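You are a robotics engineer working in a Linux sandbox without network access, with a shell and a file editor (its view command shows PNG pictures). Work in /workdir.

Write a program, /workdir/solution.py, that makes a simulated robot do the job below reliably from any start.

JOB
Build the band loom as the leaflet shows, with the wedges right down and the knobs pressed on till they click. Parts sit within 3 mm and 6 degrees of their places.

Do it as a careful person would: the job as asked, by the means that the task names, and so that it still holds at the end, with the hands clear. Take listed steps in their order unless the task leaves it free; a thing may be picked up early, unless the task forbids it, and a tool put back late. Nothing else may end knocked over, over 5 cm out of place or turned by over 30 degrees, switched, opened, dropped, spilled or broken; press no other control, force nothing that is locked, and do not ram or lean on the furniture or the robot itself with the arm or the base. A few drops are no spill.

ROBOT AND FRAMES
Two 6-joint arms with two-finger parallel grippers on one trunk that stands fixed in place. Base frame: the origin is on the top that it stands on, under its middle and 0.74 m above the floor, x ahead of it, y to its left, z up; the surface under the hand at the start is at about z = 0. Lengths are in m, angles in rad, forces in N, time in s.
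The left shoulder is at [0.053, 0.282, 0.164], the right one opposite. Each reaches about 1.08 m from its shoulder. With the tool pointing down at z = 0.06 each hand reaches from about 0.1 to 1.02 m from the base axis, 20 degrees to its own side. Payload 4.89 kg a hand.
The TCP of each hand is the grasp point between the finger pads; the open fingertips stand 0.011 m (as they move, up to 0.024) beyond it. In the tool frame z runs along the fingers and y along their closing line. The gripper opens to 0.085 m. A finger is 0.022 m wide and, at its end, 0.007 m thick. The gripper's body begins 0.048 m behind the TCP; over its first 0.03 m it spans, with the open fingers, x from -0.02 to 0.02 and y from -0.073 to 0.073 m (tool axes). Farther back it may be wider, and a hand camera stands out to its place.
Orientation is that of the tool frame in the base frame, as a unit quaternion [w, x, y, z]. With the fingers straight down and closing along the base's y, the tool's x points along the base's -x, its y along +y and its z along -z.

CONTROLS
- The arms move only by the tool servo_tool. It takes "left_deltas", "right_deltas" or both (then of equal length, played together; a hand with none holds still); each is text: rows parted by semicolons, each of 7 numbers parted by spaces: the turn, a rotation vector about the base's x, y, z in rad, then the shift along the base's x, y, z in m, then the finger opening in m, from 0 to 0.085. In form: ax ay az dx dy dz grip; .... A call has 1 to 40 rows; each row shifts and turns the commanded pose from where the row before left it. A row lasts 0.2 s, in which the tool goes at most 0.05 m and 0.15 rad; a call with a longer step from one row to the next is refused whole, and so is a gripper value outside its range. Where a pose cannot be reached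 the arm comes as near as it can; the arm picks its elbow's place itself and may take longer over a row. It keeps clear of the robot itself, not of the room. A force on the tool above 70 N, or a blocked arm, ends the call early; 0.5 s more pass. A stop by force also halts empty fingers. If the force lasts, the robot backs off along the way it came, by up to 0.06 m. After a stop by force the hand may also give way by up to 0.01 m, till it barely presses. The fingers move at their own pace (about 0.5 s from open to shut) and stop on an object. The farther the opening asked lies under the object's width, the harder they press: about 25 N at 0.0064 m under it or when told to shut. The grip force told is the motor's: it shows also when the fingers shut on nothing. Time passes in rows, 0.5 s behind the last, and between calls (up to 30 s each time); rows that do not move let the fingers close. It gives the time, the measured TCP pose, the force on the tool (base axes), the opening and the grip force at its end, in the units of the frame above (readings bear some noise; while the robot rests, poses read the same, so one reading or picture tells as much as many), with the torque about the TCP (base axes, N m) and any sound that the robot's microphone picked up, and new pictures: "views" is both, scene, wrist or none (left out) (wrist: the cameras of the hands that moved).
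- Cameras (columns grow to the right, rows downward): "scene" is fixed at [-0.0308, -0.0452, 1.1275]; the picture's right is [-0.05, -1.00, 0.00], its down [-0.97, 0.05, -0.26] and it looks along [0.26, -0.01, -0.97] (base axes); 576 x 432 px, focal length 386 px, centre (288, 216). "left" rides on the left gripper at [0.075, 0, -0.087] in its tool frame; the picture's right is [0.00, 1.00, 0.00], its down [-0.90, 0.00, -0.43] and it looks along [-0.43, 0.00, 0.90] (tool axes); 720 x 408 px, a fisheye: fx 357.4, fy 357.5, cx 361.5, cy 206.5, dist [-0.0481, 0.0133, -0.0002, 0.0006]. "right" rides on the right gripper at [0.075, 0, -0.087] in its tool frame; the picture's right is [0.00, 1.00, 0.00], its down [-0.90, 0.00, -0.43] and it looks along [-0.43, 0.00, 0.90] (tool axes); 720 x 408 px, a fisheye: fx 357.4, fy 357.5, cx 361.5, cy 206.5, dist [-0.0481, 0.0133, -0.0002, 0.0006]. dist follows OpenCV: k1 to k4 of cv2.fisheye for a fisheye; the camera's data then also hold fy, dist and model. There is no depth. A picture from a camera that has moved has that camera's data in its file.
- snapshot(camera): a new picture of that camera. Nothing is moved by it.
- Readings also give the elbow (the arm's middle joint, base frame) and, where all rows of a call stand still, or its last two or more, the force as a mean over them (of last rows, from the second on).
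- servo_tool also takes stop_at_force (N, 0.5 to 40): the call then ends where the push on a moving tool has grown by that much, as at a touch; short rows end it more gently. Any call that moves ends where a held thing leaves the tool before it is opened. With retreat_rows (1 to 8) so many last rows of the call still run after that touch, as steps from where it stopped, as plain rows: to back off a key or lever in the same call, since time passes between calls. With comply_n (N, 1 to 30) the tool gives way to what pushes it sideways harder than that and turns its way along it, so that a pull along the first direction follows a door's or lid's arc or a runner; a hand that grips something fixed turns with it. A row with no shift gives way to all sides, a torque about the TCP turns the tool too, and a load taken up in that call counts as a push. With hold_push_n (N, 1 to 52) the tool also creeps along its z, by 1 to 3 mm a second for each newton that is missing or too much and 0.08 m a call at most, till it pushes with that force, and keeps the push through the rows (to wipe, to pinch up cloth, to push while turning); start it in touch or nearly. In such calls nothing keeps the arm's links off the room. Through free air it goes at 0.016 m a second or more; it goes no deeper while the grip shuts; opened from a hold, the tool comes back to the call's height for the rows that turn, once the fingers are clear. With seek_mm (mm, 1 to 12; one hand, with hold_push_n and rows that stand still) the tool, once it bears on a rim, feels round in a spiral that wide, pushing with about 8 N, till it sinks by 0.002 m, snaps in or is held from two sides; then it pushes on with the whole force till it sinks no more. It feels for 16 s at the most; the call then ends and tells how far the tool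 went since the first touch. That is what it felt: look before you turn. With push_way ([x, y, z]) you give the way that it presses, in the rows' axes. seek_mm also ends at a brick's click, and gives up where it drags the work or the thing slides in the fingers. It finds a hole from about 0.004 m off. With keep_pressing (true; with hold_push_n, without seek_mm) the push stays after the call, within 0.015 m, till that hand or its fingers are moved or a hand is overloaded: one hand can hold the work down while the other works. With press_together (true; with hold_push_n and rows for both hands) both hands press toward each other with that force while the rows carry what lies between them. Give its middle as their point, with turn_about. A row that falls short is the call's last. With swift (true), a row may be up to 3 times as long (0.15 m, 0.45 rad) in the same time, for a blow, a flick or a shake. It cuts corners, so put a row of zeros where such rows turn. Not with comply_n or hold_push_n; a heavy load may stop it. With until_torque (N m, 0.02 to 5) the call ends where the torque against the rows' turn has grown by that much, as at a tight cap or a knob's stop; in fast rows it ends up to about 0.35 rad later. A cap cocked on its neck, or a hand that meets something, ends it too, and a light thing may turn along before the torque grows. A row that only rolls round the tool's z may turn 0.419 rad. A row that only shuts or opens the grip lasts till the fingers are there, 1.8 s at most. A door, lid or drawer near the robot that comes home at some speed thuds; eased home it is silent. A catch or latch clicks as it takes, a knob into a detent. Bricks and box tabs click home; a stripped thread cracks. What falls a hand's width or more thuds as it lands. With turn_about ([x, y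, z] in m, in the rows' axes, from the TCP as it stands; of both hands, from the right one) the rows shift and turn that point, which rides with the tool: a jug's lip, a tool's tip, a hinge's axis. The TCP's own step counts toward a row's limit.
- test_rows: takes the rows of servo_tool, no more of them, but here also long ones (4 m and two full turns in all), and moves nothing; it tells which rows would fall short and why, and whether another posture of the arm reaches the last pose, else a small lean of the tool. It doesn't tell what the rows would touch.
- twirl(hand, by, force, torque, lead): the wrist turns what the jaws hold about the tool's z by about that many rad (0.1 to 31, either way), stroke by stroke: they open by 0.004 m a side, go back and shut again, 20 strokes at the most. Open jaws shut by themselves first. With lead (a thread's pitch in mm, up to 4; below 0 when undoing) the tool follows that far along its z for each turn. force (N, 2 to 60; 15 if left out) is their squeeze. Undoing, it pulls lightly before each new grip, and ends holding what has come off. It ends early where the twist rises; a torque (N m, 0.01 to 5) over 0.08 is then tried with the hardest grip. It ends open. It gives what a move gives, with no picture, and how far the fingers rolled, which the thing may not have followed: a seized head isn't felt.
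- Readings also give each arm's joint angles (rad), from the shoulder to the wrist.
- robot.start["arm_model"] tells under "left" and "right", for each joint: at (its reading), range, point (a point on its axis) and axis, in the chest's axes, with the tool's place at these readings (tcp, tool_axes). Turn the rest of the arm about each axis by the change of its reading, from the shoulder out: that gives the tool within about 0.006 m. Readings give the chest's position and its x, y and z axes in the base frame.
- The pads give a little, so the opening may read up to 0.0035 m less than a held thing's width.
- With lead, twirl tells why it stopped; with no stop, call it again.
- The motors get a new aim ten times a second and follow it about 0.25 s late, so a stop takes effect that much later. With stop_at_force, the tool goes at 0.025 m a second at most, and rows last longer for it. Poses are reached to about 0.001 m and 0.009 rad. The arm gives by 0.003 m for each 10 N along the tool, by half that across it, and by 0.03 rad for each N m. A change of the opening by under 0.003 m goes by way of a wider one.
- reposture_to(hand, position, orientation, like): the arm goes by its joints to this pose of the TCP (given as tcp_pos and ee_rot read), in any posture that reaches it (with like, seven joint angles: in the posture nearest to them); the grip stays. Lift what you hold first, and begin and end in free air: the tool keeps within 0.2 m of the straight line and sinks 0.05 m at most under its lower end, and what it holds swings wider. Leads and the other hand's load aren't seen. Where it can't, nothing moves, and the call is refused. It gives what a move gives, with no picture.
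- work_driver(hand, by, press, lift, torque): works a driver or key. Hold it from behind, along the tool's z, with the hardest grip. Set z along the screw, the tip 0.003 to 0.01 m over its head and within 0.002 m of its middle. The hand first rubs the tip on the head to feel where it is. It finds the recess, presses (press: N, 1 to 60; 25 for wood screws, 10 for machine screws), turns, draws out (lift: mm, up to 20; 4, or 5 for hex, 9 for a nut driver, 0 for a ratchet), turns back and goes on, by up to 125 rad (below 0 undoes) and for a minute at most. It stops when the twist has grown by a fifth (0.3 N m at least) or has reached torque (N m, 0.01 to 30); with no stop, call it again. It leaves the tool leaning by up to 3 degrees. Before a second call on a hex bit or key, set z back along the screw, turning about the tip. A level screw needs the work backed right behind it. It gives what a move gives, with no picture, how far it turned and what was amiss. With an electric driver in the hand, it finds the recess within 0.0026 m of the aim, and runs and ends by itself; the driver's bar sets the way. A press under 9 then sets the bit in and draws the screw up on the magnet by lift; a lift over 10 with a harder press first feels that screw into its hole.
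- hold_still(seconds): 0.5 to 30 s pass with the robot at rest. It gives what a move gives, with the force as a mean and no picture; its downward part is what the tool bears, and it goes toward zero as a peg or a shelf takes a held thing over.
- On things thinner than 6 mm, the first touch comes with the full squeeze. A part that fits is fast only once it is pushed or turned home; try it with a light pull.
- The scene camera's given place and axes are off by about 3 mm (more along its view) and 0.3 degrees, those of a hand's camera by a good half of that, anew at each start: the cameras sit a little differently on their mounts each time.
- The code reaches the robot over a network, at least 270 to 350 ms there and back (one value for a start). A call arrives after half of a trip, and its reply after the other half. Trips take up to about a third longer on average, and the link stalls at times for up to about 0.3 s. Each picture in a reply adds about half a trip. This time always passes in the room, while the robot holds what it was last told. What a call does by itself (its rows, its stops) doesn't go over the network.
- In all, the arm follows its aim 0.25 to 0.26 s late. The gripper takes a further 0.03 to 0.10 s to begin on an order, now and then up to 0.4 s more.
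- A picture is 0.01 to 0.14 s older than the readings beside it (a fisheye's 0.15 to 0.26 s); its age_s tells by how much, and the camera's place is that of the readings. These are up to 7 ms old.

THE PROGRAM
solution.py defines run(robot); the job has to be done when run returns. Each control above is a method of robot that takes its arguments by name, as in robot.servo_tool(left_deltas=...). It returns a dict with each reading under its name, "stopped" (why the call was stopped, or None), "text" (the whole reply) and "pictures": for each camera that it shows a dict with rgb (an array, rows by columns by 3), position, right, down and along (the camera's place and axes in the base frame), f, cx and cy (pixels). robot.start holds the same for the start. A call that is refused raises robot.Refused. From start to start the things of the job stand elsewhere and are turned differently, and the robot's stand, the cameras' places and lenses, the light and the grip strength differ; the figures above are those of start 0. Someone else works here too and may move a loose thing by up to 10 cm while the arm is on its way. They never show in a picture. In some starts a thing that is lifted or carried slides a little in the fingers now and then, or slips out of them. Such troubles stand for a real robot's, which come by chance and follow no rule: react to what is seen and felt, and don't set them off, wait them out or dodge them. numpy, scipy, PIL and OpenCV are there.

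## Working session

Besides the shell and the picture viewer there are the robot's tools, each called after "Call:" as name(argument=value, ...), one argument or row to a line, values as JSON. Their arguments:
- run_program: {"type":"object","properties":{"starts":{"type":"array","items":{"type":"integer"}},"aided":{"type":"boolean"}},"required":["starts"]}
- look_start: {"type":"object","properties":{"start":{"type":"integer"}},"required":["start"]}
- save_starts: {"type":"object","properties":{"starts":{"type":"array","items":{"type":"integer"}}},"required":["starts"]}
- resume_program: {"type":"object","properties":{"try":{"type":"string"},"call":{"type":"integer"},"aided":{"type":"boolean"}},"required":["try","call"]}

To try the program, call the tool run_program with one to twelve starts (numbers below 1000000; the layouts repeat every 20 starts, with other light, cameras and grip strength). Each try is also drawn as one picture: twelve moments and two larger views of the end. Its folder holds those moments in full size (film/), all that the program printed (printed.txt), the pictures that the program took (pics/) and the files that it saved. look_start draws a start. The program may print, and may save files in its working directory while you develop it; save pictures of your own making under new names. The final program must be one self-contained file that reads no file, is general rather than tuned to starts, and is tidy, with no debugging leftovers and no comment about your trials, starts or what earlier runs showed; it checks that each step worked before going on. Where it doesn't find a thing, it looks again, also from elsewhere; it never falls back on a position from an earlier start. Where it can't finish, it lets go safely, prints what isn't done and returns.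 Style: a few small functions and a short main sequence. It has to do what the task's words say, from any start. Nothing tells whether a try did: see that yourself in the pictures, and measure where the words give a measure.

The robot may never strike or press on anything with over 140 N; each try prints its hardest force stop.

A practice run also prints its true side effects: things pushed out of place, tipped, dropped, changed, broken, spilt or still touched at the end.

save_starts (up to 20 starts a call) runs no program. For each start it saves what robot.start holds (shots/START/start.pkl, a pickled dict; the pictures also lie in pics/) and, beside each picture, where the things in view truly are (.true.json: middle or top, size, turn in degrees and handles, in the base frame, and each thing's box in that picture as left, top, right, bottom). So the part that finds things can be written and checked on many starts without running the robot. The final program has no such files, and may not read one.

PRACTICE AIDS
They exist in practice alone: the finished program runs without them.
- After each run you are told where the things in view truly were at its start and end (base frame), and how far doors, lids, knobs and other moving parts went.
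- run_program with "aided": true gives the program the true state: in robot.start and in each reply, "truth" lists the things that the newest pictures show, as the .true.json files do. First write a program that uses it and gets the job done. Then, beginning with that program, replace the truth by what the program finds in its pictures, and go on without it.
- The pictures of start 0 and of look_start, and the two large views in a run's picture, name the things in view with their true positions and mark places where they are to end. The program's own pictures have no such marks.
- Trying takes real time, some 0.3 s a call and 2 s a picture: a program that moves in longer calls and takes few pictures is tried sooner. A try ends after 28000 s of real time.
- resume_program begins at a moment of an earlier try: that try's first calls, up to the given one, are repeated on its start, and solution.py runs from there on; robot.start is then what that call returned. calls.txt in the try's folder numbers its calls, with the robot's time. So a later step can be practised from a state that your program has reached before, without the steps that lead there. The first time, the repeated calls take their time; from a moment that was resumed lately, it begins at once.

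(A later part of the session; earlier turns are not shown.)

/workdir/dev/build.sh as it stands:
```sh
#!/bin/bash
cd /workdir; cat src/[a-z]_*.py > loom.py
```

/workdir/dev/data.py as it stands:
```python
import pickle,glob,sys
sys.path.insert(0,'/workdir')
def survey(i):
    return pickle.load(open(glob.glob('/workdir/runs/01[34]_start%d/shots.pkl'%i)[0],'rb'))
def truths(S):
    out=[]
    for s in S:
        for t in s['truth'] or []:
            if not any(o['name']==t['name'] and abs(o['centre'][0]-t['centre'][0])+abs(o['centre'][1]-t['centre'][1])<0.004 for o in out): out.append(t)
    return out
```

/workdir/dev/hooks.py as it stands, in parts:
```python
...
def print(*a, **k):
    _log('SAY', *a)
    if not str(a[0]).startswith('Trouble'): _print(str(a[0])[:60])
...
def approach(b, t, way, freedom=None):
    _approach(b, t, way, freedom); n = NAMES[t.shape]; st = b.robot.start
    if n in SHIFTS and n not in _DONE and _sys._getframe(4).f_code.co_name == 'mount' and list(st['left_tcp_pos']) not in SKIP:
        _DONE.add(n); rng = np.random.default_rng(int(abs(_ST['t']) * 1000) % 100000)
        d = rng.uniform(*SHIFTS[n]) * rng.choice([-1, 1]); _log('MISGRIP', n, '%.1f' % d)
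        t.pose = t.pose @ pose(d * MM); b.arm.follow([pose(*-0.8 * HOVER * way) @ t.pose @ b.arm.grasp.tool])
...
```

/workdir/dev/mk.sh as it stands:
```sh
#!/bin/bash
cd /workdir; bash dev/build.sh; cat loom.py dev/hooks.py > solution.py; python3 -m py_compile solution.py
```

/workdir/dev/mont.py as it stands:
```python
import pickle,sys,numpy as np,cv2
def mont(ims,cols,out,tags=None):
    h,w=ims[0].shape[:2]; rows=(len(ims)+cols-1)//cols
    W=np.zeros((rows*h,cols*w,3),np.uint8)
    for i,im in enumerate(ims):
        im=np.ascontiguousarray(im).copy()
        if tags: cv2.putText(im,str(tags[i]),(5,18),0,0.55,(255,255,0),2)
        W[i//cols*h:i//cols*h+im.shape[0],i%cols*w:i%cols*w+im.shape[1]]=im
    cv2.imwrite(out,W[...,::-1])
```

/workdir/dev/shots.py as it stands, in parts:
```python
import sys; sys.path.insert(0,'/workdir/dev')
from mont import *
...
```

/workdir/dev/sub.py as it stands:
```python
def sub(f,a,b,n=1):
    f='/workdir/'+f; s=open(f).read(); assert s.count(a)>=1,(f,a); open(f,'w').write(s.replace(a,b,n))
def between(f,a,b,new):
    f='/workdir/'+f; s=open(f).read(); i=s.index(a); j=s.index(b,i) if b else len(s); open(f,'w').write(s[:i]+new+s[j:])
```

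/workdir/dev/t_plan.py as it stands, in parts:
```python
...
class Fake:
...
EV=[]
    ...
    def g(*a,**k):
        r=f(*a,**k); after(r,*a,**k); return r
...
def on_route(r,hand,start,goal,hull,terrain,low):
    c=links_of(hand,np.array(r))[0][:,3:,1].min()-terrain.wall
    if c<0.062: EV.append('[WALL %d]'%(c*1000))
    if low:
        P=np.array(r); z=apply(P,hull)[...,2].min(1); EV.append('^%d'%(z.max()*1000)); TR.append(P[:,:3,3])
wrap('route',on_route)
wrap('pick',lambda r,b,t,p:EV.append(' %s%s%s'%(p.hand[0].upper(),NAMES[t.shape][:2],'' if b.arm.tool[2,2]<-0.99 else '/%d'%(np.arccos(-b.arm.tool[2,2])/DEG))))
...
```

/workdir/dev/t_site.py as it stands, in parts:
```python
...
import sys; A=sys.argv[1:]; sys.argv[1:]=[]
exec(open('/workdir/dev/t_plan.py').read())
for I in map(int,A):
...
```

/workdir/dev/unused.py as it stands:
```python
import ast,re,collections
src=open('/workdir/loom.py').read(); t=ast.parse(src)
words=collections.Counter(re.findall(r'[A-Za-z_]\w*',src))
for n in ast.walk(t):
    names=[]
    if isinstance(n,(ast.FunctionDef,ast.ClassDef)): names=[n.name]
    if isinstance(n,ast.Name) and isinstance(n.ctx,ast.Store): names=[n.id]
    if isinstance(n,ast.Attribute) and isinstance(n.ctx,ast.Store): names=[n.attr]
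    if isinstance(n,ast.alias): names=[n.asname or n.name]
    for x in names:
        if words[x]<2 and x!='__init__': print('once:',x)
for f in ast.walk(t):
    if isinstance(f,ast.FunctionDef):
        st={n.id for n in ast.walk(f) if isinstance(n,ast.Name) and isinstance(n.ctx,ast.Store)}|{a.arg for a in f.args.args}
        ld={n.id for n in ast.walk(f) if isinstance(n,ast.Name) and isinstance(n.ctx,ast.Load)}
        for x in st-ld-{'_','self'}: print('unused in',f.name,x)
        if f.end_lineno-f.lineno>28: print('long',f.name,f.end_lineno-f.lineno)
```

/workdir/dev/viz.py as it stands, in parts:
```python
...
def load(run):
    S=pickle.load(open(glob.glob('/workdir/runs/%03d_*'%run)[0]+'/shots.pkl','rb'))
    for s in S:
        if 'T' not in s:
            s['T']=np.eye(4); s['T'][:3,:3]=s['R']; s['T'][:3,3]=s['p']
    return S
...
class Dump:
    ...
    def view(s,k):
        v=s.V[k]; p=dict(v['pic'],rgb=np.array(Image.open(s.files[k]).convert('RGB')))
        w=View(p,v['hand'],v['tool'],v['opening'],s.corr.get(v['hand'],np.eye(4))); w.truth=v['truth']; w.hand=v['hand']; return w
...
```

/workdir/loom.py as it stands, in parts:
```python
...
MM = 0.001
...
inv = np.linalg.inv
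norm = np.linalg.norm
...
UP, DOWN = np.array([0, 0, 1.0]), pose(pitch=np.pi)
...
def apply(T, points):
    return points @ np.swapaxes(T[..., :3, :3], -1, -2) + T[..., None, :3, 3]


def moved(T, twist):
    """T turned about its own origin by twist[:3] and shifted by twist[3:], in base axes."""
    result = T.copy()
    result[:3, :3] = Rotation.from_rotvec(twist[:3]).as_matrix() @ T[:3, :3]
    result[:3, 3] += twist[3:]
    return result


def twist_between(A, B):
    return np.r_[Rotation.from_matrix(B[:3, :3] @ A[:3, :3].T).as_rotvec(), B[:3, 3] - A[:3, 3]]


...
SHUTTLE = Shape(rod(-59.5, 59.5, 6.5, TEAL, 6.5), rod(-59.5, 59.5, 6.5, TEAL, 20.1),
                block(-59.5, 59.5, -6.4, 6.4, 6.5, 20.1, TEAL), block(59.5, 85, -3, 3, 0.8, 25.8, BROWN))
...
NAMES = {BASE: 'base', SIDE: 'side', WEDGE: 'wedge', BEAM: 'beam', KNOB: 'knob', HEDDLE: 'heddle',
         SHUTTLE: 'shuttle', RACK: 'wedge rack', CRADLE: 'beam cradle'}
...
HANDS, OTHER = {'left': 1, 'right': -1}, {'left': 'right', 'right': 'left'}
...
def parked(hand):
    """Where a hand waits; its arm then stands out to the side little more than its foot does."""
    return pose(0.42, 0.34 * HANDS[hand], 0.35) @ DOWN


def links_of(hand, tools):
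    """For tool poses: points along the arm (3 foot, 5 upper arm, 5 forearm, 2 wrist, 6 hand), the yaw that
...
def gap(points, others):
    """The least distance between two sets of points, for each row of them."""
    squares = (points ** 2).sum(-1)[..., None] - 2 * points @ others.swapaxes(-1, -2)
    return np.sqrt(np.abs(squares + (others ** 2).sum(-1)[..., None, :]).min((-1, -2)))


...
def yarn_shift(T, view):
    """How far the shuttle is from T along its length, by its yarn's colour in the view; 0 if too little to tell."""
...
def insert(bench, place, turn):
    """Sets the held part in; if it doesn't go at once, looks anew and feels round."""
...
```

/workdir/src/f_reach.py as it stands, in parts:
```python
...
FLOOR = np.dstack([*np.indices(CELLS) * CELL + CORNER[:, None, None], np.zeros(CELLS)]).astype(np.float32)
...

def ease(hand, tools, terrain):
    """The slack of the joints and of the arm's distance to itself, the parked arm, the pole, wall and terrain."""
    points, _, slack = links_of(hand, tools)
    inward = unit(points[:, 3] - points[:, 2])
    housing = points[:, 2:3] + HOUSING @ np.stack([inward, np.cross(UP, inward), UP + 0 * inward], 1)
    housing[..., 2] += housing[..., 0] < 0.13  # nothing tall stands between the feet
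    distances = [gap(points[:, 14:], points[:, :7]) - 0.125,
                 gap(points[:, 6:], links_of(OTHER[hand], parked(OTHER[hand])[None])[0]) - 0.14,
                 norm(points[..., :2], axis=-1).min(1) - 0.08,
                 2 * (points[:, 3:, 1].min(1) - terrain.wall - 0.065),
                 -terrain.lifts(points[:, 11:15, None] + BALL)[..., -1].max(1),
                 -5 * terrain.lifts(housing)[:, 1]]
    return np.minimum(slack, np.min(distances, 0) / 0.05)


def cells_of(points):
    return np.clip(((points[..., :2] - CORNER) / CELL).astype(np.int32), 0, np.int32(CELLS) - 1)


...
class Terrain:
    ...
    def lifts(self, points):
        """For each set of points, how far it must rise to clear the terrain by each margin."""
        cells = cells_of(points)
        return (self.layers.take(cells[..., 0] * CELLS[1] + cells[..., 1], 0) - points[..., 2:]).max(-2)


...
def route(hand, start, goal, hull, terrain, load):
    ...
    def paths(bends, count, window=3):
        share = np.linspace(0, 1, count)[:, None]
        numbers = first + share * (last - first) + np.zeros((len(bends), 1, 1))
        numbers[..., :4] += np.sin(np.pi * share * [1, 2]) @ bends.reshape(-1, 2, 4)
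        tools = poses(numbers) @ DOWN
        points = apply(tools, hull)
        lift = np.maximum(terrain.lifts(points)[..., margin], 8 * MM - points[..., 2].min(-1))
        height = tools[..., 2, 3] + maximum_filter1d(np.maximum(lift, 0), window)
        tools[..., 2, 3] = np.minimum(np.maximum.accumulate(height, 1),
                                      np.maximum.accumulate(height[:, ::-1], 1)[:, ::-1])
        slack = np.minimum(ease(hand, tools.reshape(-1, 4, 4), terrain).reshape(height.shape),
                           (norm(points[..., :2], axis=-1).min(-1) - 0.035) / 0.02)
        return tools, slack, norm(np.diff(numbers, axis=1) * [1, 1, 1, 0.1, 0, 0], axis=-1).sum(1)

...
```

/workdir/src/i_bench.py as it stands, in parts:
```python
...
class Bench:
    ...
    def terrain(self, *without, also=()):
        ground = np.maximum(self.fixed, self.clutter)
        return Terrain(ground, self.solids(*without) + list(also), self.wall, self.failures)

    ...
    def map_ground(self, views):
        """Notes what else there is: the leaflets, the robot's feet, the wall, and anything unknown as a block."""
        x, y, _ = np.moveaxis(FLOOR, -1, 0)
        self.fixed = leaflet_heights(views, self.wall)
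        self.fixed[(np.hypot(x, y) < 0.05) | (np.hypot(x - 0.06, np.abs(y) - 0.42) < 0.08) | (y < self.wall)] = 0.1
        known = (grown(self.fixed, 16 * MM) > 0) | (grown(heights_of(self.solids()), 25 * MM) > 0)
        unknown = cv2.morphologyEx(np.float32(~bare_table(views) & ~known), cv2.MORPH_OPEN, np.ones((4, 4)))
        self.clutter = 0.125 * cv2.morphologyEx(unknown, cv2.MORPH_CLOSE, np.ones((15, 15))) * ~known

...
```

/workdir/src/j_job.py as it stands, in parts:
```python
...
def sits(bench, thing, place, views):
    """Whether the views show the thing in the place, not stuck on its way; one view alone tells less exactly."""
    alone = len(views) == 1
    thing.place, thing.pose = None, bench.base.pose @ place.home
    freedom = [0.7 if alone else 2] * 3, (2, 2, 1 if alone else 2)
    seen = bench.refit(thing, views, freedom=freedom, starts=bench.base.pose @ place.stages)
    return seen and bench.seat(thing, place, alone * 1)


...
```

View /workdir/a.png

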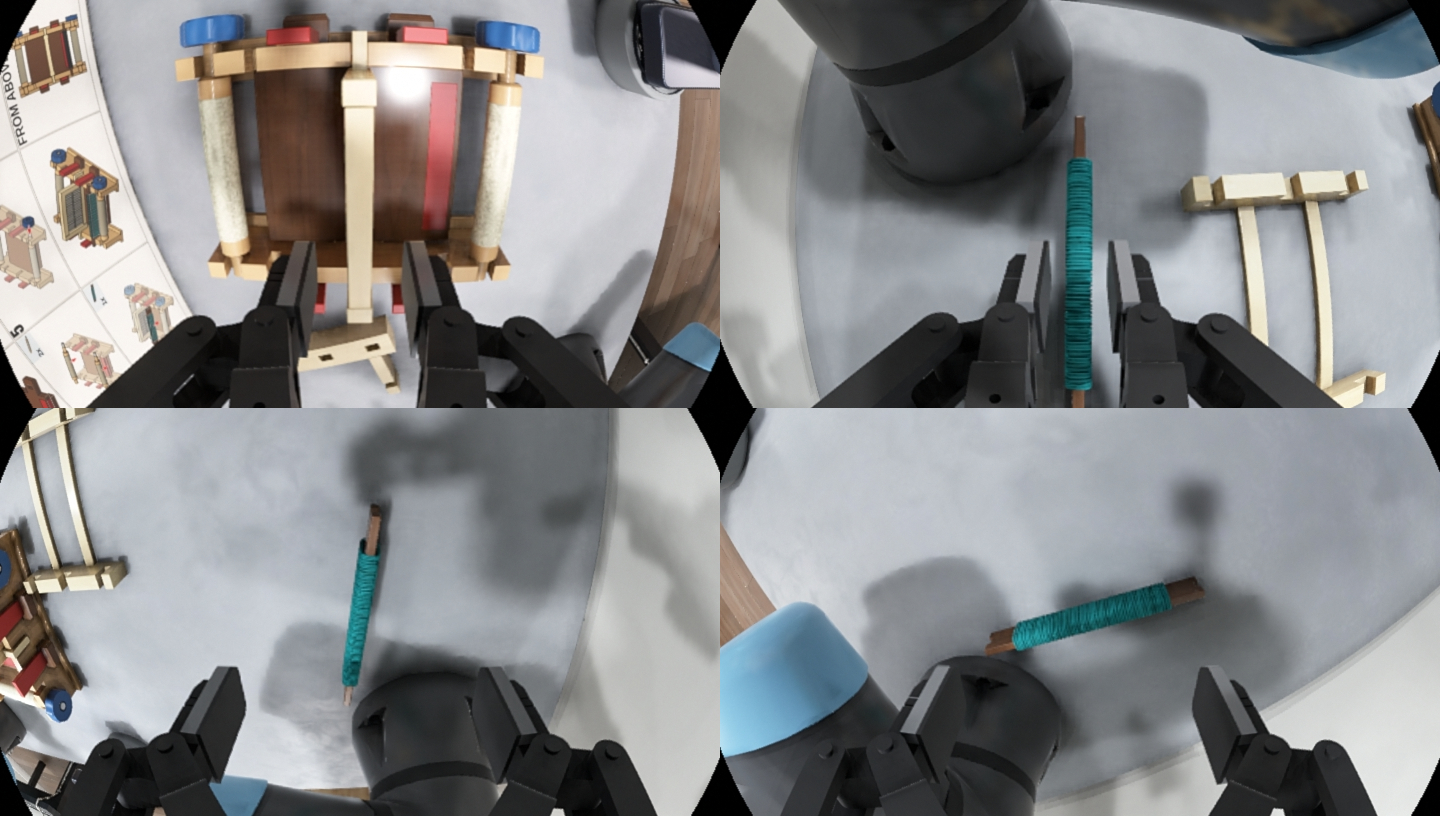

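```bash
cd /workdir; sed -n 60,90p dev/t_plan.py; python - <<'E'
import sys; sys.path.insert(0,'/workdir/dev')
from sub import *
sub('dev/t_plan.py',"""    if low:
        P=np.array(r);""","""    if low:
        Q=[start,*r]; Q=np.array([moved(a,twist_between(a,b)*k/4) for a,b in zip(Q,Q[1:]) for k in range(4)]); pts=apply(Q,hull[-len(low.outline):])
        for who,L in (('own',links_of(hand,Q)[0]),('other',links_of(OTHER[hand],parked(OTHER[hand])[None])[0])):
            ax=np.concatenate([np.linspace(L[:,0],L[:,2],5,axis=1),np.linspace(L[:,2],L[:,3],5,axis=1),L[:,4:13]],1); g=gap(pts,ax)
            if g.min()<0.09: EV.append('[NEAR %s %s %d z%d]'%(who,NAMES[low],g.min()*1000,pts[g.argmin(),:,2].max()*1000))
        P=np.array(r);""")
E
(OMP_NUM_THREADS=1 timeout 550 python dev/t_plan.py 7 4 13 16 0 1 2 3 5 6 > o1.txt 2>&1 &) ; OMP_NUM_THREADS=1 timeout 550 python dev/t_plan.py 8 9 10 11 12 14 15 17 18 19 > o2.txt 2>&1; sleep 20; cat o1.txt o2.txt | grep -oE "^[0-9]+|\[NEAR[^]]*\]" | tr '\n' ' '
```

```text
if os.environ.get('V'): wrap('plan_move',lambda r,s,*a:EV.append('(%.1f)'%r.cost))
_pa=loom.put_aside
def pa(*a):
    if a[1].moves>2:
        b,t=a; filled=[o.place for o in b.things]
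        for p in sum(STEPS,[]):
            if p.shape is t.shape and p not in filled:
                print('into',np.round((b.site@p.home)[:3,3],2),np.round(costs_into(p,b.site[None],b.terrain(t))[0],1).tolist(),np.round(costs_into(p,b.site[None],b.terrain(b.base,*[o for o in b.things if o.place or o.shape is KNOB]))[0],1).tolist())
                for o in b.things:
                    if o is not t and (o.place or o is b.base):
                        c=costs_into(p,b.site[None],b.terrain(*[q for q in b.things if q is not o and (q.place or q is b.base or q is t)]))[0]
                        print(NAMES[o.shape],np.round((inv(b.site)@o.pose)[:3,3],3),np.round(c[1],1))
        print('at',np.round(t.pose[:3,3],3),np.round(costs_at(t.shape,t.pose[None],b.terrain(t))[0],1).tolist())
        raise RuntimeError('loop')
    return _pa(*a)
loom.put_aside=pa
def shape_on(im,s,T,col):
    cv2.polylines(im,[cv2.convexHull(np.array([px(p) for p in apply(T,s.outline)]))],True,col,1)
for I in map(int,sys.argv[1:]):
    EV.clear(); TR.clear(); ASIDE=[]; F=Fake(I); t=time.time()
    try: loom.run(F)
    except Exception: print(traceback.format_exc()[-300:])
    print(I,''.join(EV),'| %d calls %d rows %.0fs'%(F.calls,F.rows,time.time()-t),flush=True)
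    im=canvas()
    for s,T in START: shape_on(im,s,T,(0,150,0))
    for t_ in all_truth(I):
        if truth_pose(t_) is None: rect(im,t_,(0,0,255))
    for s,T in ASIDE: shape_on(im,s,T,(255,0,255))
    shape_on(im,SITE,B.base.pose,(255,0,0)); cv2.circle(im,px(apply(B.base.pose,np.array([[0.12,0,0]]))[0]),3,(255,0,0),-1)
    cv2.putText(im,str(I),(2,14),0,0.5,(0,0,0)); cv2.imwrite('/tmp/plan%d.png'%I,im[...,::-1])
7 [NEAR own side 73 z106] [NEAR own shuttle 36 z142] 4 [NEAR own shuttle 75 z145] 13 16 0 1 2 3 5 6 8 9 10 [NEAR own heddle 55 z131] 11 12 14 15 17 18 19 
```

```bash
cd /workdir; python - <<'E'
import sys; sys.path.insert(0,'/workdir/dev')
from sub import *
sub('dev/t_plan.py',"pts=apply(Q,hull[-len(low.outline):])","pts=apply(Q,apply(B.arm.offset,low.edges[::3,:3]))")
sub('dev/t_plan.py',"if g.min()<0.09:","if g.min()<0.1:")
sub('dev/t_plan.py',"'[NEAR %s %s %d z%d]'%(who,NAMES[low],g.min()*1000,","'[NEAR %s %s %d (%d) at %d/%d z%d]'%(who,NAMES[low],g.min()*1000,g[0]*1000,g.argmin(),len(g),")
sub('src/f_reach.py','''def ease(hand, tools, terrain):''','''def off_feet(points):
    """The points' level distance from the middle of the nearer arm's foot."""
    return np.hypot(points[..., 0] - 0.06, np.abs(points[..., 1]) - 0.42)


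def ease(hand, tools, terrain):''')
between('src/f_reach.py','''        lift = np.maximum(terrain.lifts(points)[..., margin]''','''        return tools, slack, norm(''','''        over = points + (off_feet(points) < 0.1)[..., None] * UP  # the feet are gone round
        lift = np.maximum(terrain.lifts(over)[..., margin], 8 * MM - points[..., 2].min(-1))
        height = tools[..., 2, 3] + maximum_filter1d(np.maximum(lift, 0), window)
        tools[..., 2, 3] = np.minimum(np.maximum.accumulate(height, 1),
                                      np.maximum.accumulate(height[:, ::-1], 1)[:, ::-1])
        flat = tools.reshape(-1, 4, 4)
        slack = np.minimum(ease(hand, flat, terrain), berth(hand, flat, hull)).reshape(height.shape)
''')
sub('src/f_reach.py','''def cells_of(points):''','''def berth(hand, tools, hull):
    """The slack of the distance from the hand and its load (their hull) to the pole, the feet and the shoulder."""
    points, links = apply(tools, hull), links_of(hand, tools)[0]
    to_arm = np.minimum(gap(points, np.linspace(links[:, 2], links[:, 3], 3, axis=1)), off_feet(points).min(-1))
    return np.minimum((norm(points[..., :2], axis=-1).min(-1) - 0.035) / 0.02, (to_arm - 0.09) / 0.1)


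def cells_of(points):''')
sub('src/i_bench.py',"(np.hypot(x - 0.06, np.abs(y) - 0.42) < 0.08)","(off_feet(FLOOR) < 0.08)")
E
bash dev/build.sh
(OMP_NUM_THREADS=1 timeout 550 python dev/t_plan.py 7 4 13 16 0 1 2 3 5 6 7 > o1.txt 2>&1 &) ; OMP_NUM_THREADS=1 timeout 550 python dev/t_plan.py 8 9 10 11 12 14 15 17 18 19 10 4 > o2.txt 2>&1; sleep 10; cat o1.txt o2.txt | grep -oE "^[0-9]+|\[NEAR[^]]*\]|Trouble.*|Error.*|[0-9]+s$" | tr '\n' ' '
```

```text
7 [NEAR own side 97 (98) at 4/72 z74] [NEAR own shuttle 89 (89) at 0/72 z26] 27s 4 [NEAR own shuttle 83 (83) at 4/108 z33] 27s 13 28s 16 30s 0 32s 1 31s 2 27s 3 29s 5 24s 6 29s 7 [NEAR own side 97 (98) at 4/68 z74] [NEAR own shuttle 89 (89) at 0/72 z26] 28s 8 27s 9 25s 10 [NEAR own heddle 88 (108) at 4/84 z128] 31s 11 30s 12 22s 14 26s 15 25s 17 29s 18 33s 19 27s 10 [NEAR own heddle 88 (108) at 4/100 z128] 32s 4 [NEAR own shuttle 83 (83) at 4/108 z33] 27s 
```

```bash
cd /workdir; cat > dev/t_yarn.py <<'E'
from viz import *
for d in sorted(sum([glob.glob('/workdir/runs/%03d_*'%int(r)) for r in sys.argv[1:]],[])):
    D=Dump(d); out=[]
    for k,f in enumerate(D.F):
        if f['shape']=='shuttle' and f['who']=='sits':
            V=[D.view(i) for i in f['views']]; T=f['T']
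            c=[t['centre'] for v in V for t in v.truth or [] if t['name']=='stick shuttle']
            e=(apply(inv(T),np.array(c[:1]))[0]-SHUTTLE.middle)*1000 if c else [0]*3
            out.append('q%.2f y%s e%s'%(f['result'][1],','.join('%d'%(yarn_shift(T,v)*1000) for v in V),','.join('%d'%round(x) for x in e)))
    print(d[-3:],' | '.join(out))
E
OMP_NUM_THREADS=1 python dev/t_yarn.py 35; for n in side wedge beam knob heddle shuttle; do echo -n "$n 3-view: "; cat runs/03[125]*/log.txt | grep -E "sits $n v[0-9]+,[0-9]" | grep -oE " q0\.[0-9]+" | sort | head -12 | tr -d '\n'; echo -n " | n="; cat runs/03[125]*/log.txt | grep -cE "sits $n v[0-9]+,[0-9]"; done
```

```text
221 q0.57 y18 e20,0,6 | q0.62 y0 e-2,-2,0 | q0.55 y0,0,-6 e-2,-2,0 | q0.57 y0,0,-4 e-1,0,0 | q0.60 y0,-4,0 e-2,-1,0
227 q0.52 y-22 e-23,0,6 | q0.37 y-18,-18,0 e-22,0,6 | q0.56 y0 e0,1,0 | q0.57 y0,0,-4 e-1,1,0 | q0.42 y0,0,0 e-1,1,0
230 q0.43 y-14 e-13,0,11 | q0.56 y0 e-1,1,0 | q0.63 y0,0,0 e0,1,0 | q0.57 y0,0,0 e1,0,0
232 q0.54 y19 e19,0,6 | q0.59 y0 e-3,-1,0 | q0.59 y0,0,-5 e-3,0,0 | q0.48 y0,0,0 e-1,-1,0
233 q0.35 y21 e20,-2,6 | q0.35 y20,18,20 e20,-2,6 | q0.30 y0,16,11 e16,11,11 | q0.59 y0 e1,1,0 | q0.61 y0,0,0 e1,1,0 | q0.54 y0,0,0 e1,2,0
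236 q0.48 y12 e19,-1,6 | q0.62 y0 e2,1,0 | q0.61 y0,0,0 e3,1,0 | q0.62 y0,0,0 e1,1,0 | q0.60 y0,0,0 e1,1,0
238 q0.53 y21 e24,1,7 | q0.61 y0 e0,0,0 | q0.61 y0,0,0 e1,1,0 | q0.63 y0,0,4 e1,0,0
304 q0.64 y0 e2,-1,0 | q0.51 y5,0,0 e3,-1,0 | q0.58 y0,0,0 e1,0,0
side 3-view:  q0.49 q0.50 q0.50 q0.51 q0.51 q0.53 q0.53 q0.55 q0.57 q0.57 q0.58 q0.58 | n=114
wedge 3-view:  q0.39 q0.40 q0.44 q0.44 q0.46 q0.48 q0.49 q0.49 q0.50 q0.50 q0.50 q0.51 | n=228
beam 3-view:  q0.35 q0.36 q0.38 q0.41 q0.45 q0.45 q0.46 q0.46 q0.46 q0.46 q0.46 q0.47 | n=114
knob 3-view:  q0.41 q0.42 q0.47 q0.47 q0.47 q0.49 q0.50 q0.50 q0.50 q0.51 q0.53 q0.53 | n=118
heddle 3-view:  q0.43 q0.43 q0.43 q0.44 q0.44 q0.45 q0.46 q0.46 q0.48 q0.48 q0.48 q0.49 | n=57
shuttle 3-view:  q0.30 q0.35 q0.37 q0.42 q0.45 q0.48 q0.50 q0.50 q0.50 q0.51 q0.51 q0.51 | n=59
```

```bash
cd /workdir; python - <<'E'
import sys; sys.path.insert(0,'/workdir/dev')
from sub import *
sub('src/j_job.py','''    freedom = [0.7 if alone else 2] * 3, (2, 2, 1 if alone else 2)
''','''    if thing.shape is SHUTTLE and abs(np.median([yarn_shift(thing.pose, view) for view in views])) > 8 * MM:
        return False
    freedom = [0.7 if alone else 2] * 3, (2, 2, 1 if alone else 2)
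''')
E
bash dev/build.sh; grep -c "heddle met something on its way down" runs/0[23]*/log.txt | grep -v ":0"
cat > dev/t_moved.py <<'E'
"""things other than loom parts that moved in aided runs"""
import sys,glob,pickle,os,numpy as np
n=0
for d in sorted(sum([glob.glob('/workdir/runs/%03d_*'%int(r)) for r in sys.argv[1:]],[])):
    if not os.path.exists(d+'/dump.pkl'): continue
    V=pickle.load(open(d+'/dump.pkl','rb'))['views']; last={}; out=[]; n+=1
    for v in V:
        for t in v['truth'] or []:
            if t['name'] in('beam holder','wedge holder','loom leaflet'):
                c=np.array(t['centre']); p=last.get(t['name'])
                if p and (np.linalg.norm(c-p[0])>0.004 or abs(t['yaw']-p[1])>3): out.append('%s %dmm %ddeg calls %d-%d'%(t['name'][:5],np.linalg.norm(c-p[0])*1000,t['yaw']-p[1],p[2],v['call']))
                last[t['name']]=(c,t['yaw'],v['call'])
    if out: print(os.path.basename(d),'; '.join(out))
print(n,'runs')
E
python dev/t_moved.py 26 27 28 29 30 31 32 35
```

```text
runs/028_start119/log.txt:9
028_start101 wedge 7mm 2deg calls 370-426; wedge 8mm 0deg calls 501-536
035_start227 beam  161mm 1deg calls 224-239
64 runs
```

```bash
cd /workdir; sed -i 's/rng.uniform(\*SHIFTS\[n\]) \* rng.choice(\[-1, 1\])/rng.uniform(*SHIFTS[n])/' dev/hooks.py; bash dev/mk.sh; echo "SHIFTS = dict(shuttle=(8, 30))" >> solution.py; python -m py_compile solution.py; awk 'length>120' loom.py | head; python dev/unused.py
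```

```text
once: run
long route 36
```

Call:
run_program(
  starts=[227,247,244,250,253,256,264,255],
  aided=true,
)

```text
start 227: the program ran to its end; ended at 787 s after 291 calls; force stops 0; side effects: none; picture: runs/036_start227/film.png
truly, at the start (base frame, m): loom base middle [0.306, 0.079, 0.016], turned -95.0 degrees; loom side middle [0.152, 0.271, 0.033], turned 173.0 degrees; loom side middle [0.195, -0.097, 0.033], turned -107.0 degrees; loom wedge middle [0.291, 0.258, 0.045], turned -81.0 degrees; loom wedge middle [0.341, 0.266, 0.045], turned -81.0 degrees; loom wedge middle [0.39, 0.274, 0.045], turned -81.0 degrees; loom wedge middle [0.439, 0.282, 0.045], turned -81.0 degrees; heddle middle [0.354, 0.339, 0.05], turned 9.0 degrees; loom beam middle [0.26, -0.193, 0.02], turned -99.0 degrees; loom beam middle [0.251, -0.248, 0.02], turned -99.0 degrees; stick shuttle middle [0.205, -0.373, 0.014], turned -14.0 degrees; beam knob middle [0.432, 0.12, 0.008], turned 24.0 degrees; beam knob middle [0.394, -0.069, 0.008], turned 73.0 degrees; loom leaflet middle [0.578, 0.043, 0.133], turned -91.0 degrees; yarn peg middle [0.43, 0.48, 0.058], turned -90.0 degrees; axle post middle [0.43, 0.54, 0.059], turned -90.0 degrees
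truly, at the end (base frame, m): loom base middle [0.277, 0.061, 0.016], turned -109.0 degrees; loom side middle [0.301, 0.13, 0.033], turned -109.0 degrees; loom side middle [0.253, -0.008, 0.033], turned -109.0 degrees; loom wedge middle [0.218, -0.008, 0.049], turned -109.0 degrees; loom wedge middle [0.273, 0.151, 0.049], turned -110.0 degrees; loom wedge middle [0.337, 0.129, 0.049], turned -109.0 degrees; loom wedge middle [0.282, -0.03, 0.049], turned -110.0 degrees; heddle middle [0.277, 0.061, 0.082], turned 71.0 degrees; loom beam middle [0.361, 0.023, 0.052], turned -20.0 degrees; loom beam middle [0.188, 0.085, 0.052], turned -19.0 degrees; stick shuttle middle [0.218, 0.082, 0.061], turned 71.0 degrees; beam knob middle [0.333, -0.057, 0.052], turned -20.0 degrees; beam knob middle [0.16, 0.005, 0.052], turned 161.0 degrees; yarn peg middle [0.43, 0.48, 0.058], turned -90.0 degrees; yarn peg middle [0.37, 0.48, 0.058], turned -90.0 degrees; yarn peg middle [0.31, 0.48, 0.058], turned -90.0 degrees
The loom is built.

start 247: the program ran to its end; ended at 783 s after 284 calls; force stops 0; side effects: none; picture: runs/036_start247/film.png
truly, at the start (base frame, m): loom base middle [0.306, 0.079, 0.016], turned -95.0 degrees; loom side middle [0.152, 0.271, 0.033], turned 173.0 degrees; loom side middle [0.195, -0.097, 0.033], turned -107.0 degrees; loom wedge middle [0.291, 0.258, 0.045], turned -81.0 degrees; loom wedge middle [0.341, 0.266, 0.045], turned -81.0 degrees; loom wedge middle [0.39, 0.274, 0.045], turned -81.0 degrees; loom wedge middle [0.439, 0.282, 0.045], turned -81.0 degrees; heddle middle [0.355, 0.339, 0.05], turned 9.0 degrees; loom beam middle [0.26, -0.193, 0.02], turned -99.0 degrees; loom beam middle [0.251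, -0.248, 0.02], turned -99.0 degrees; stick shuttle middle [0.205, -0.373, 0.014], turned -14.0 degrees; beam knob middle [0.432, 0.12, 0.008], turned 24.0 degrees; beam knob middle [0.394, -0.069, 0.008], turned 73.0 degrees; yarn peg middle [0.43, 0.48, 0.058], turned -90.0 degrees; loom leaflet middle [0.578, 0.042, 0.133], turned -91.0 degrees; axle post middle [0.43, 0.54, 0.059], turned -90.0 degrees
truly, at the end (base frame, m): loom base middle [0.264, 0.062, 0.016], turned -104.0 degrees; loom side middle [0.281, 0.133, 0.033], turned -104.0 degrees; loom side middle [0.247, -0.009, 0.033], turned -103.0 degrees; loom wedge middle [0.211, -0.012, 0.049], turned -103.0 degrees; loom wedge middle [0.317, 0.136, 0.049], turned -104.0 degrees; loom wedge middle [0.251, 0.152, 0.049], turned -104.0 degrees; loom wedge middle [0.277, -0.028, 0.049], turned -104.0 degrees; heddle middle [0.264, 0.062, 0.082], turned 77.0 degrees; loom beam middle [0.351, 0.033, 0.052], turned -13.0 degrees; loom beam middle [0.173, 0.077, 0.052], turned -13.0 degrees; stick shuttle middle [0.204, 0.077, 0.061], turned 77.0 degrees; beam knob middle [0.153, -0.005, 0.052], turned -13.0 degrees; beam knob middle [0.332, -0.049, 0.052], turned 167.0 degrees; yarn peg middle [0.43, 0.48, 0.058], turned -90.0 degrees; yarn peg middle [0.37, 0.48, 0.058], turned -90.0 degrees; yarn peg middle [0.31, 0.48, 0.058], turned -90.0 degrees
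The loom is built.

start 244: the program ran to its end; ended at 817 s after 296 calls; force stops 0; side effects: none; picture: runs/036_start244/film.png
truly, at the start (base frame, m): loom base middle [0.285, 0.023, 0.016], turned -79.0 degrees; loom side middle [0.3, 0.212, 0.033], turned -89.0 degrees; loom side middle [0.325, -0.125, 0.033], turned -90.0 degrees; loom wedge middle [0.177, 0.306, 0.045], turned -102.0 degrees; loom wedge middle [0.226, 0.295, 0.045], turned -102.0 degrees; loom wedge middle [0.275, 0.285, 0.045], turned -102.0 degrees; loom wedge middle [0.324, 0.274, 0.045], turned -102.0 degrees; heddle middle [0.265, 0.358, 0.05], turned -12.0 degrees; loom beam middle [0.328, -0.183, 0.02], turned -96.0 degrees; loom beam middle [0.322, -0.238, 0.02], turned -96.0 degrees; stick shuttle middle [0.227, -0.397, 0.014], turned -168.0 degrees; beam knob middle [0.417, 0.145, 0.008], turned 180.0 degrees; beam knob middle [0.419, -0.029, 0.008], turned -98.0 degrees; loom leaflet middle [0.584, 0.07, 0.133], turned -91.0 degrees; yarn peg middle [0.43, 0.48, 0.058], turned -90.0 degrees; yarn peg middle [0.37, 0.48, 0.058], turned -90.0 degrees
truly, at the end (base frame, m): loom base middle [0.277, 0.017, 0.016], turned -81.0 degrees; loom side middle [0.265, 0.089, 0.033], turned -80.0 degrees; loom side middle [0.289, -0.055, 0.033], turned -80.0 degrees; loom wedge middle [0.258, -0.072, 0.049], turned -80.0 degrees; loom wedge middle [0.325, -0.06, 0.049], turned -80.0 degrees; loom wedge middle [0.23, 0.095, 0.049], turned -81.0 degrees; loom wedge middle [0.297, 0.106, 0.049], turned -80.0 degrees; heddle middle [0.277, 0.017, 0.082], turned -81.0 degrees; loom beam middle [0.188, -0.006, 0.052], turned 9.0 degrees; loom beam middle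 [0.369, 0.025, 0.052], turned 9.0 degrees; stick shuttle middle [0.216, 0.005, 0.061], turned -81.0 degrees; beam knob middle [0.201, -0.09, 0.052], turned -171.0 degrees; beam knob middle [0.382, -0.058, 0.052], turned -171.0 degrees; yarn peg middle [0.43, 0.48, 0.058], turned -90.0 degrees; yarn peg middle [0.37, 0.48, 0.058], turned -90.0 degrees; yarn peg middle [0.31, 0.48, 0.058], turned -90.0 degrees
The loom is built.

start 250: the program ran to its end; ended at 746 s after 273 calls; force stops 0; side effects: none; picture: runs/036_start250/film.png
truly, at the start (base frame, m): loom base middle [0.278, 0.06, 0.016], turned -171.0 degrees; loom side middle [0.338, 0.192, 0.033], turned -90.0 degrees; loom side middle [0.222, -0.091, 0.033], turned -97.0 degrees; loom wedge middle [0.192, 0.249, 0.045], turned -71.0 degrees; loom wedge middle [0.239, 0.265, 0.045], turned -71.0 degrees; loom wedge middle [0.286, 0.281, 0.045], turned -71.0 degrees; loom wedge middle [0.333, 0.297, 0.045], turned -71.0 degrees; heddle middle [0.24, 0.339, 0.05], turned 19.0 degrees; loom beam middle [0.337, -0.188, 0.02], turned -91.0 degrees; loom beam middle [0.336, -0.243, 0.02], turned -91.0 degrees; stick shuttle middle [0.293, -0.377, 0.014], turned 26.0 degrees; beam knob middle [0.452, 0.131, 0.008], turned 137.0 degrees; beam knob middle [0.436, 0.051, 0.008], turned -122.0 degrees; yarn peg middle [0.43, 0.48, 0.058], turned -90.0 degrees; yarn peg middle [0.37, 0.48, 0.058], turned -90.0 degrees; yarn peg middle [0.31, 0.48, 0.058], turned -90.0 degrees
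truly, at the end (base frame, m): loom base middle [0.253, 0.056, 0.016], turned 174.0 degrees; loom side middle [0.326, 0.049, 0.033], turned -5.0 degrees; loom side middle [0.18, 0.064, 0.033], turned 174.0 degrees; loom wedge middle [0.166, 0.031, 0.049], turned -6.0 degrees; loom wedge middle [0.334, 0.013, 0.049], turned -5.0 degrees; loom wedge middle [0.173, 0.098, 0.049], turned -6.0 degrees; loom wedge middle [0.34, 0.081, 0.049], turned -6.0 degrees; heddle middle [0.252, 0.057, 0.082], turned -6.0 degrees; loom beam middle [0.237, -0.034, 0.052], turned -96.0 degrees; loom beam middle [0.253, 0.149, 0.052], turned -95.0 degrees; stick shuttle middle [0.26, 0.118, 0.061], turned -6.0 degrees; beam knob middle [0.153, -0.025, 0.052], turned 84.0 degrees; beam knob middle [0.169, 0.157, 0.052], turned -95.0 degrees; yarn peg middle [0.43, 0.48, 0.058], turned -90.0 degrees; yarn peg middle [0.37, 0.48, 0.058], turned -90.0 degrees; yarn peg middle [0.31, 0.48, 0.058], turned -90.0 degrees
The loom is built.

start 253: the program ran to its end; ended at 789 s after 287 calls; force stops 0; side effects: none; picture: runs/036_start253/film.png
truly, at the start (base frame, m): loom base middle [0.199, -0.102, 0.016], turned -10.0 degrees; loom side middle [0.137, 0.157, 0.033], turned -179.0 degrees; loom side middle [0.325, -0.225, 0.033], turned -90.0 degrees; loom wedge middle [0.29, 0.192, 0.045], turned -85.0 degrees; loom wedge middle [0.34, 0.196, 0.045], turned -85.0 degrees; loom wedge middle [0.389, 0.201, 0.045], turned -85.0 degrees; loom wedge middle [0.439, 0.206, 0.045], turned -85.0 degrees; heddle middle [0.358, 0.268, 0.05], turned 5.0 degrees; loom beam middle [0.284, -0.288, 0.02], turned -88.0 degrees; loom beam middle [0.286, -0.343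, 0.02], turned -88.0 degrees; stick shuttle middle [0.221, -0.494, 0.014], turned 21.0 degrees; beam knob middle [0.44, 0.064, 0.008], turned -6.0 degrees; beam knob middle [0.404, -0.11, 0.008], turned -115.0 degrees; loom leaflet middle [0.598, -0.065, 0.133], turned -87.0 degrees; wedge holder middle [0.361, 0.236, 0.014], turned -85.0 degrees; yarn peg middle [0.43, 0.38, 0.058], turned -90.0 degrees
truly, at the end (base frame, m): loom base middle [0.273, -0.033, 0.016], turned -27.0 degrees; loom side middle [0.208, -0.001, 0.033], turned 154.0 degrees; loom side middle [0.337, -0.066, 0.033], turned -27.0 degrees; loom wedge middle [0.213, 0.036, 0.049], turned -26.0 degrees; loom wedge middle [0.183, -0.025, 0.049], turned -26.0 degrees; loom wedge middle [0.363, -0.041, 0.049], turned -27.0 degrees; loom wedge middle [0.333, -0.101, 0.049], turned -26.0 degrees; heddle middle [0.272, -0.033, 0.082], turned -27.0 degrees; loom beam middle [0.239, -0.12, 0.052], turned 63.0 degrees; loom beam middle [0.319, 0.046, 0.052], turned 63.0 degrees; stick shuttle middle [0.246, -0.089, 0.061], turned -27.0 degrees; beam knob middle [0.395, 0.008, 0.052], turned 63.0 degrees; beam knob middle [0.315, -0.158, 0.052], turned -117.0 degrees; yarn peg middle [0.43, 0.38, 0.058], turned -90.0 degrees; yarn peg middle [0.37, 0.38, 0.058], turned -90.0 degrees; yarn peg middle [0.31, 0.38, 0.058], turned -90.0 degrees
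The loom is built.

start 256: the program ran to its end; ended at 722 s after 267 calls; force stops 0; side effects: none; picture: runs/036_start256/film.png
truly, at the start (base frame, m): loom base middle [0.264, -0.014, 0.016], turned 176.0 degrees; loom side middle [0.287, 0.119, 0.033], turned -100.0 degrees; loom side middle [0.293, -0.182, 0.033], turned -101.0 degrees; loom wedge middle [0.298, 0.246, 0.045], turned -108.0 degrees; loom wedge middle [0.346, 0.23, 0.045], turned -108.0 degrees; loom wedge middle [0.393, 0.215, 0.045], turned -108.0 degrees; loom wedge middle [0.441, 0.2, 0.045], turned -108.0 degrees; heddle middle [0.391, 0.289, 0.05], turned -18.0 degrees; loom beam middle [0.243, -0.271, 0.02], turned -90.0 degrees; loom beam middle [0.244, -0.326, 0.02], turned -90.0 degrees; stick shuttle middle [0.252, -0.379, 0.023], turned 0.0 degrees; beam knob middle [0.411, 0.004, 0.008], turned 172.0 degrees; beam knob middle [0.425, -0.073, 0.008], turned 102.0 degrees; loom leaflet middle [0.565, -0.06, 0.133], turned -90.0 degrees; yarn peg middle [0.38, 0.43, 0.058], turned -90.0 degrees; wedge holder middle [0.381, 0.258, 0.014], turned -108.0 degrees
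truly, at the end (base frame, m): loom base middle [0.255, -0.014, 0.016], turned 175.0 degrees; loom side middle [0.328, -0.019, 0.033], turned 175.0 degrees; loom side middle [0.182, -0.007, 0.033], turned 176.0 degrees; loom wedge middle [0.168, -0.041, 0.049], turned 175.0 degrees; loom wedge middle [0.173, 0.026, 0.049], turned 176.0 degrees; loom wedge middle [0.342, 0.013, 0.049], turned 175.0 degrees; loom wedge middle [0.336, -0.055, 0.049], turned 174.0 degrees; heddle middle [0.255, -0.014, 0.082], turned -5.0 degrees; loom beam middle [0.24, -0.104, 0.052], turned -95.0 degrees; loom beam middle [0.253, 0.079, 0.052], turned -95.0 degrees; stick shuttle middle [0.261, 0.049, 0.061], turned -5.0 degrees; beam knob middle [0.168, 0.087, 0.052], turned 85.0 degrees; beam knob middle [0.156, -0.097, 0.052], turned 85.0 degrees; yarn peg middle [0.38, 0.43, 0.058], turned -90.0 degrees; yarn peg middle [0.32, 0.43, 0.058], turned -90.0 degrees; axle post middle [0.38, 0.49, 0.059], turned -90.0 degrees
The loom is built.

start 264: the program ran to its end; ended at 671 s after 259 calls; force stops 0; side effects: none; picture: runs/036_start264/film.png
truly, at the start (base frame, m): loom base middle [0.285, 0.023, 0.016], turned -79.0 degrees; loom side middle [0.3, 0.212, 0.033], turned -89.0 degrees; loom side middle [0.325, -0.125, 0.033], turned -90.0 degrees; loom wedge middle [0.177, 0.306, 0.045], turned -102.0 degrees; loom wedge middle [0.226, 0.295, 0.045], turned -102.0 degrees; loom wedge middle [0.275, 0.285, 0.045], turned -102.0 degrees; loom wedge middle [0.324, 0.274, 0.045], turned -102.0 degrees; heddle middle [0.265, 0.358, 0.05], turned -12.0 degrees; loom beam middle [0.329, -0.183, 0.02], turned -96.0 degrees; loom beam middle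 [0.322, -0.238, 0.02], turned -96.0 degrees; stick shuttle middle [0.227, -0.397, 0.014], turned -168.0 degrees; beam knob middle [0.417, 0.145, 0.008], turned 180.0 degrees; beam knob middle [0.419, -0.029, 0.008], turned -98.0 degrees; yarn peg middle [0.43, 0.48, 0.058], turned -90.0 degrees; yarn peg middle [0.37, 0.48, 0.058], turned -90.0 degrees; loom leaflet middle [0.584, 0.07, 0.133], turned -91.0 degrees
truly, at the end (base frame, m): loom base middle [0.284, 0.02, 0.016], turned -80.0 degrees; loom side middle [0.271, 0.092, 0.033], turned -80.0 degrees; loom side middle [0.296, -0.052, 0.033], turned -80.0 degrees; loom wedge middle [0.266, -0.069, 0.049], turned -80.0 degrees; loom wedge middle [0.332, -0.057, 0.049], turned -80.0 degrees; loom wedge middle [0.237, 0.097, 0.049], turned -81.0 degrees; loom wedge middle [0.304, 0.109, 0.049], turned -80.0 degrees; heddle middle [0.283, 0.02, 0.082], turned -80.0 degrees; loom beam middle [0.194, -0.003, 0.052], turned 10.0 degrees; loom beam middle [0.375, 0.028, 0.052], turned 10.0 degrees; stick shuttle middle [0.223, 0.009, 0.061], turned 100.0 degrees; beam knob middle [0.209, -0.086, 0.052], turned -170.0 degrees; beam knob middle [0.39, -0.056, 0.052], turned -170.0 degrees; yarn peg middle [0.43, 0.48, 0.058], turned -90.0 degrees; yarn peg middle [0.37, 0.48, 0.058], turned -90.0 degrees; yarn peg middle [0.31, 0.48, 0.058], turned -90.0 degrees
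The loom is built.

start 255: the program ran to its end; ended at 802 s after 286 calls; force stops 0; side effects: none; picture: runs/036_start255/film.png
truly, at the start (base frame, m): loom base middle [0.288, 0.044, 0.016], turned -91.0 degrees; loom side middle [0.132, 0.035, 0.033], turned 162.0 degrees; loom side middle [0.354, -0.119, 0.033], turned -98.0 degrees; loom wedge middle [0.276, 0.215, 0.045], turned -75.0 degrees; loom wedge middle [0.324, 0.228, 0.045], turned -75.0 degrees; loom wedge middle [0.373, 0.242, 0.045], turned -75.0 degrees; loom wedge middle [0.421, 0.255, 0.045], turned -75.0 degrees; heddle middle [0.33, 0.303, 0.05], turned 15.0 degrees; loom beam middle [0.323, -0.203, 0.02], turned -83.0 degrees; loom beam middle [0.329, -0.257, 0.02], turned -83.0 degrees; stick shuttle middle [0.28, -0.387, 0.014], turned 3.0 degrees; beam knob middle [0.426, 0.102, 0.008], turned 58.0 degrees; beam knob middle [0.422, -0.032, 0.008], turned 163.0 degrees; yarn peg middle [0.43, 0.48, 0.058], turned -90.0 degrees; yarn peg middle [0.37, 0.48, 0.058], turned -90.0 degrees; axle post middle [0.43, 0.54, 0.059], turned -90.0 degrees
truly, at the end (base frame, m): loom base middle [0.304, 0.004, 0.016], turned -87.0 degrees; loom side middle [0.299, 0.077, 0.033], turned 93.0 degrees; loom side middle [0.308, -0.069, 0.033], turned -86.0 degrees; loom wedge middle [0.266, 0.086, 0.049], turned -87.0 degrees; loom wedge middle [0.333, 0.09, 0.049], turned -87.0 degrees; loom wedge middle [0.342, -0.078, 0.049], turned -87.0 degrees; loom wedge middle [0.275, -0.082, 0.049], turned -86.0 degrees; heddle middle [0.304, 0.004, 0.082], turned 94.0 degrees; loom beam middle [0.397, 0.002, 0.052], turned 4.0 degrees; loom beam middle [0.212, -0.008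, 0.052], turned 3.0 degrees; stick shuttle middle [0.242, 0.0, 0.061], turned 94.0 degrees; beam knob middle [0.217, -0.092, 0.052], turned 3.0 degrees; beam knob middle [0.402, -0.083, 0.052], turned 4.0 degrees; yarn peg middle [0.43, 0.48, 0.058], turned -90.0 degrees; yarn peg middle [0.37, 0.48, 0.058], turned -90.0 degrees; yarn peg middle [0.31, 0.48, 0.058], turned -90.0 degrees
The loom is built.
```

```bash
cd /workdir; for s in 227 247 244 250 253 256 264 255; do echo "== $s $(grep -E "MISGRIP|YARN|SAY" runs/036_start$s/log.txt | awk '/YARN/{if(n++>0)next} {print}' | sed 's/^\[[0-9]*\] *//' | tr '\n' ';' | cut -c1-260) wig $(sed -n '/MISGRIP/,$p' runs/036_start$s/log.txt | grep -c wiggle)"; done; python dev/t_moved.py 36; grep -h "would meet\|fell short\|no way" runs/036*/log.txt | cut -c1-150 | sort | uniq -c | head; OMP_NUM_THREADS=1 python dev/t_yarn.py 36; du -sh runs/035* | head -2
```

```text
== 227 MISGRIP shuttle 10.9;YARN v63 -11.0 err 0 -1 7;SAY The loom is built.; wig 3
== 247 SAY Trouble: the base is not where it was.;MISGRIP shuttle 14.0;YARN v66 -17.0 err -0 -2 0;SAY The loom is built.; wig 2
== 244 SAY Trouble: the heddle does not sit in its place.;MISGRIP shuttle 14.3;YARN v68 -14.0 err -1 1 0;SAY The loom is built.; wig 1
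== 250 MISGRIP shuttle 28.3;YARN v61 -32.0 err -3 -0 -0;SAY The loom is built.; wig 0
== 253 MISGRIP shuttle 16.6;YARN v63 -16.0 err -2 1 -0;SAY The loom is built.; wig 1
== 256 MISGRIP shuttle 25.3;YARN v60 -28.0 err -4 1 -0;SAY The loom is built.; wig 0
== 264 MISGRIP shuttle 17.1;YARN v59 -19.0 err -1 4 0;SAY The loom is built.; wig 1
== 255 SAY Trouble: the grip missed the base.;MISGRIP shuttle 26.0;YARN v66 -27.0 err 0 -2 -0;SAY The loom is built.; wig 1
036_start253 loom  4mm 1deg calls 200-205
036_start255 wedge 5mm 0deg calls 228-233
8 runs
227 q0.63 y0 e2,1,0 | q0.58 y0,0,0 e2,1,0 | q0.55 y0,0,0 e-1,0,0
244 q0.66 y0 e1,2,0 | q0.51 y0,0,0 e2,2,0 | q0.41 y5,0,0 e2,1,0
247 q0.67 y0 e-1,-1,0 | q0.50 y0,0,0 e0,-1,0 | q0.54 y0,0,-4 e0,0,0
250 q0.70 y0 e-4,1,0 | q0.45 y0,0,0 e-4,1,0 | q0.59 y0,0,0 e-1,1,0
253 q0.60 y0 e3,0,0 | q0.55 y0,0,0 e3,0,0 | q0.51 y0,0,0 e3,-1,0
255 q0.68 y0 e-1,0,0 | q0.51 y4,0,0 e-1,0,0 | q0.51 y6,0,0 e-1,0,0
256 q0.62 y0 e-4,0,0 | q0.61 y0,0,0 e-3,0,0 | q0.58 y0,0,0 e-2,-1,0
264 q0.56 y0 e4,1,0 | q0.57 y5,0,0 e3,1,0 | q0.56 y0,0,-5 e1,1,0
40M	runs/035_start221
41M	runs/035_start227
```

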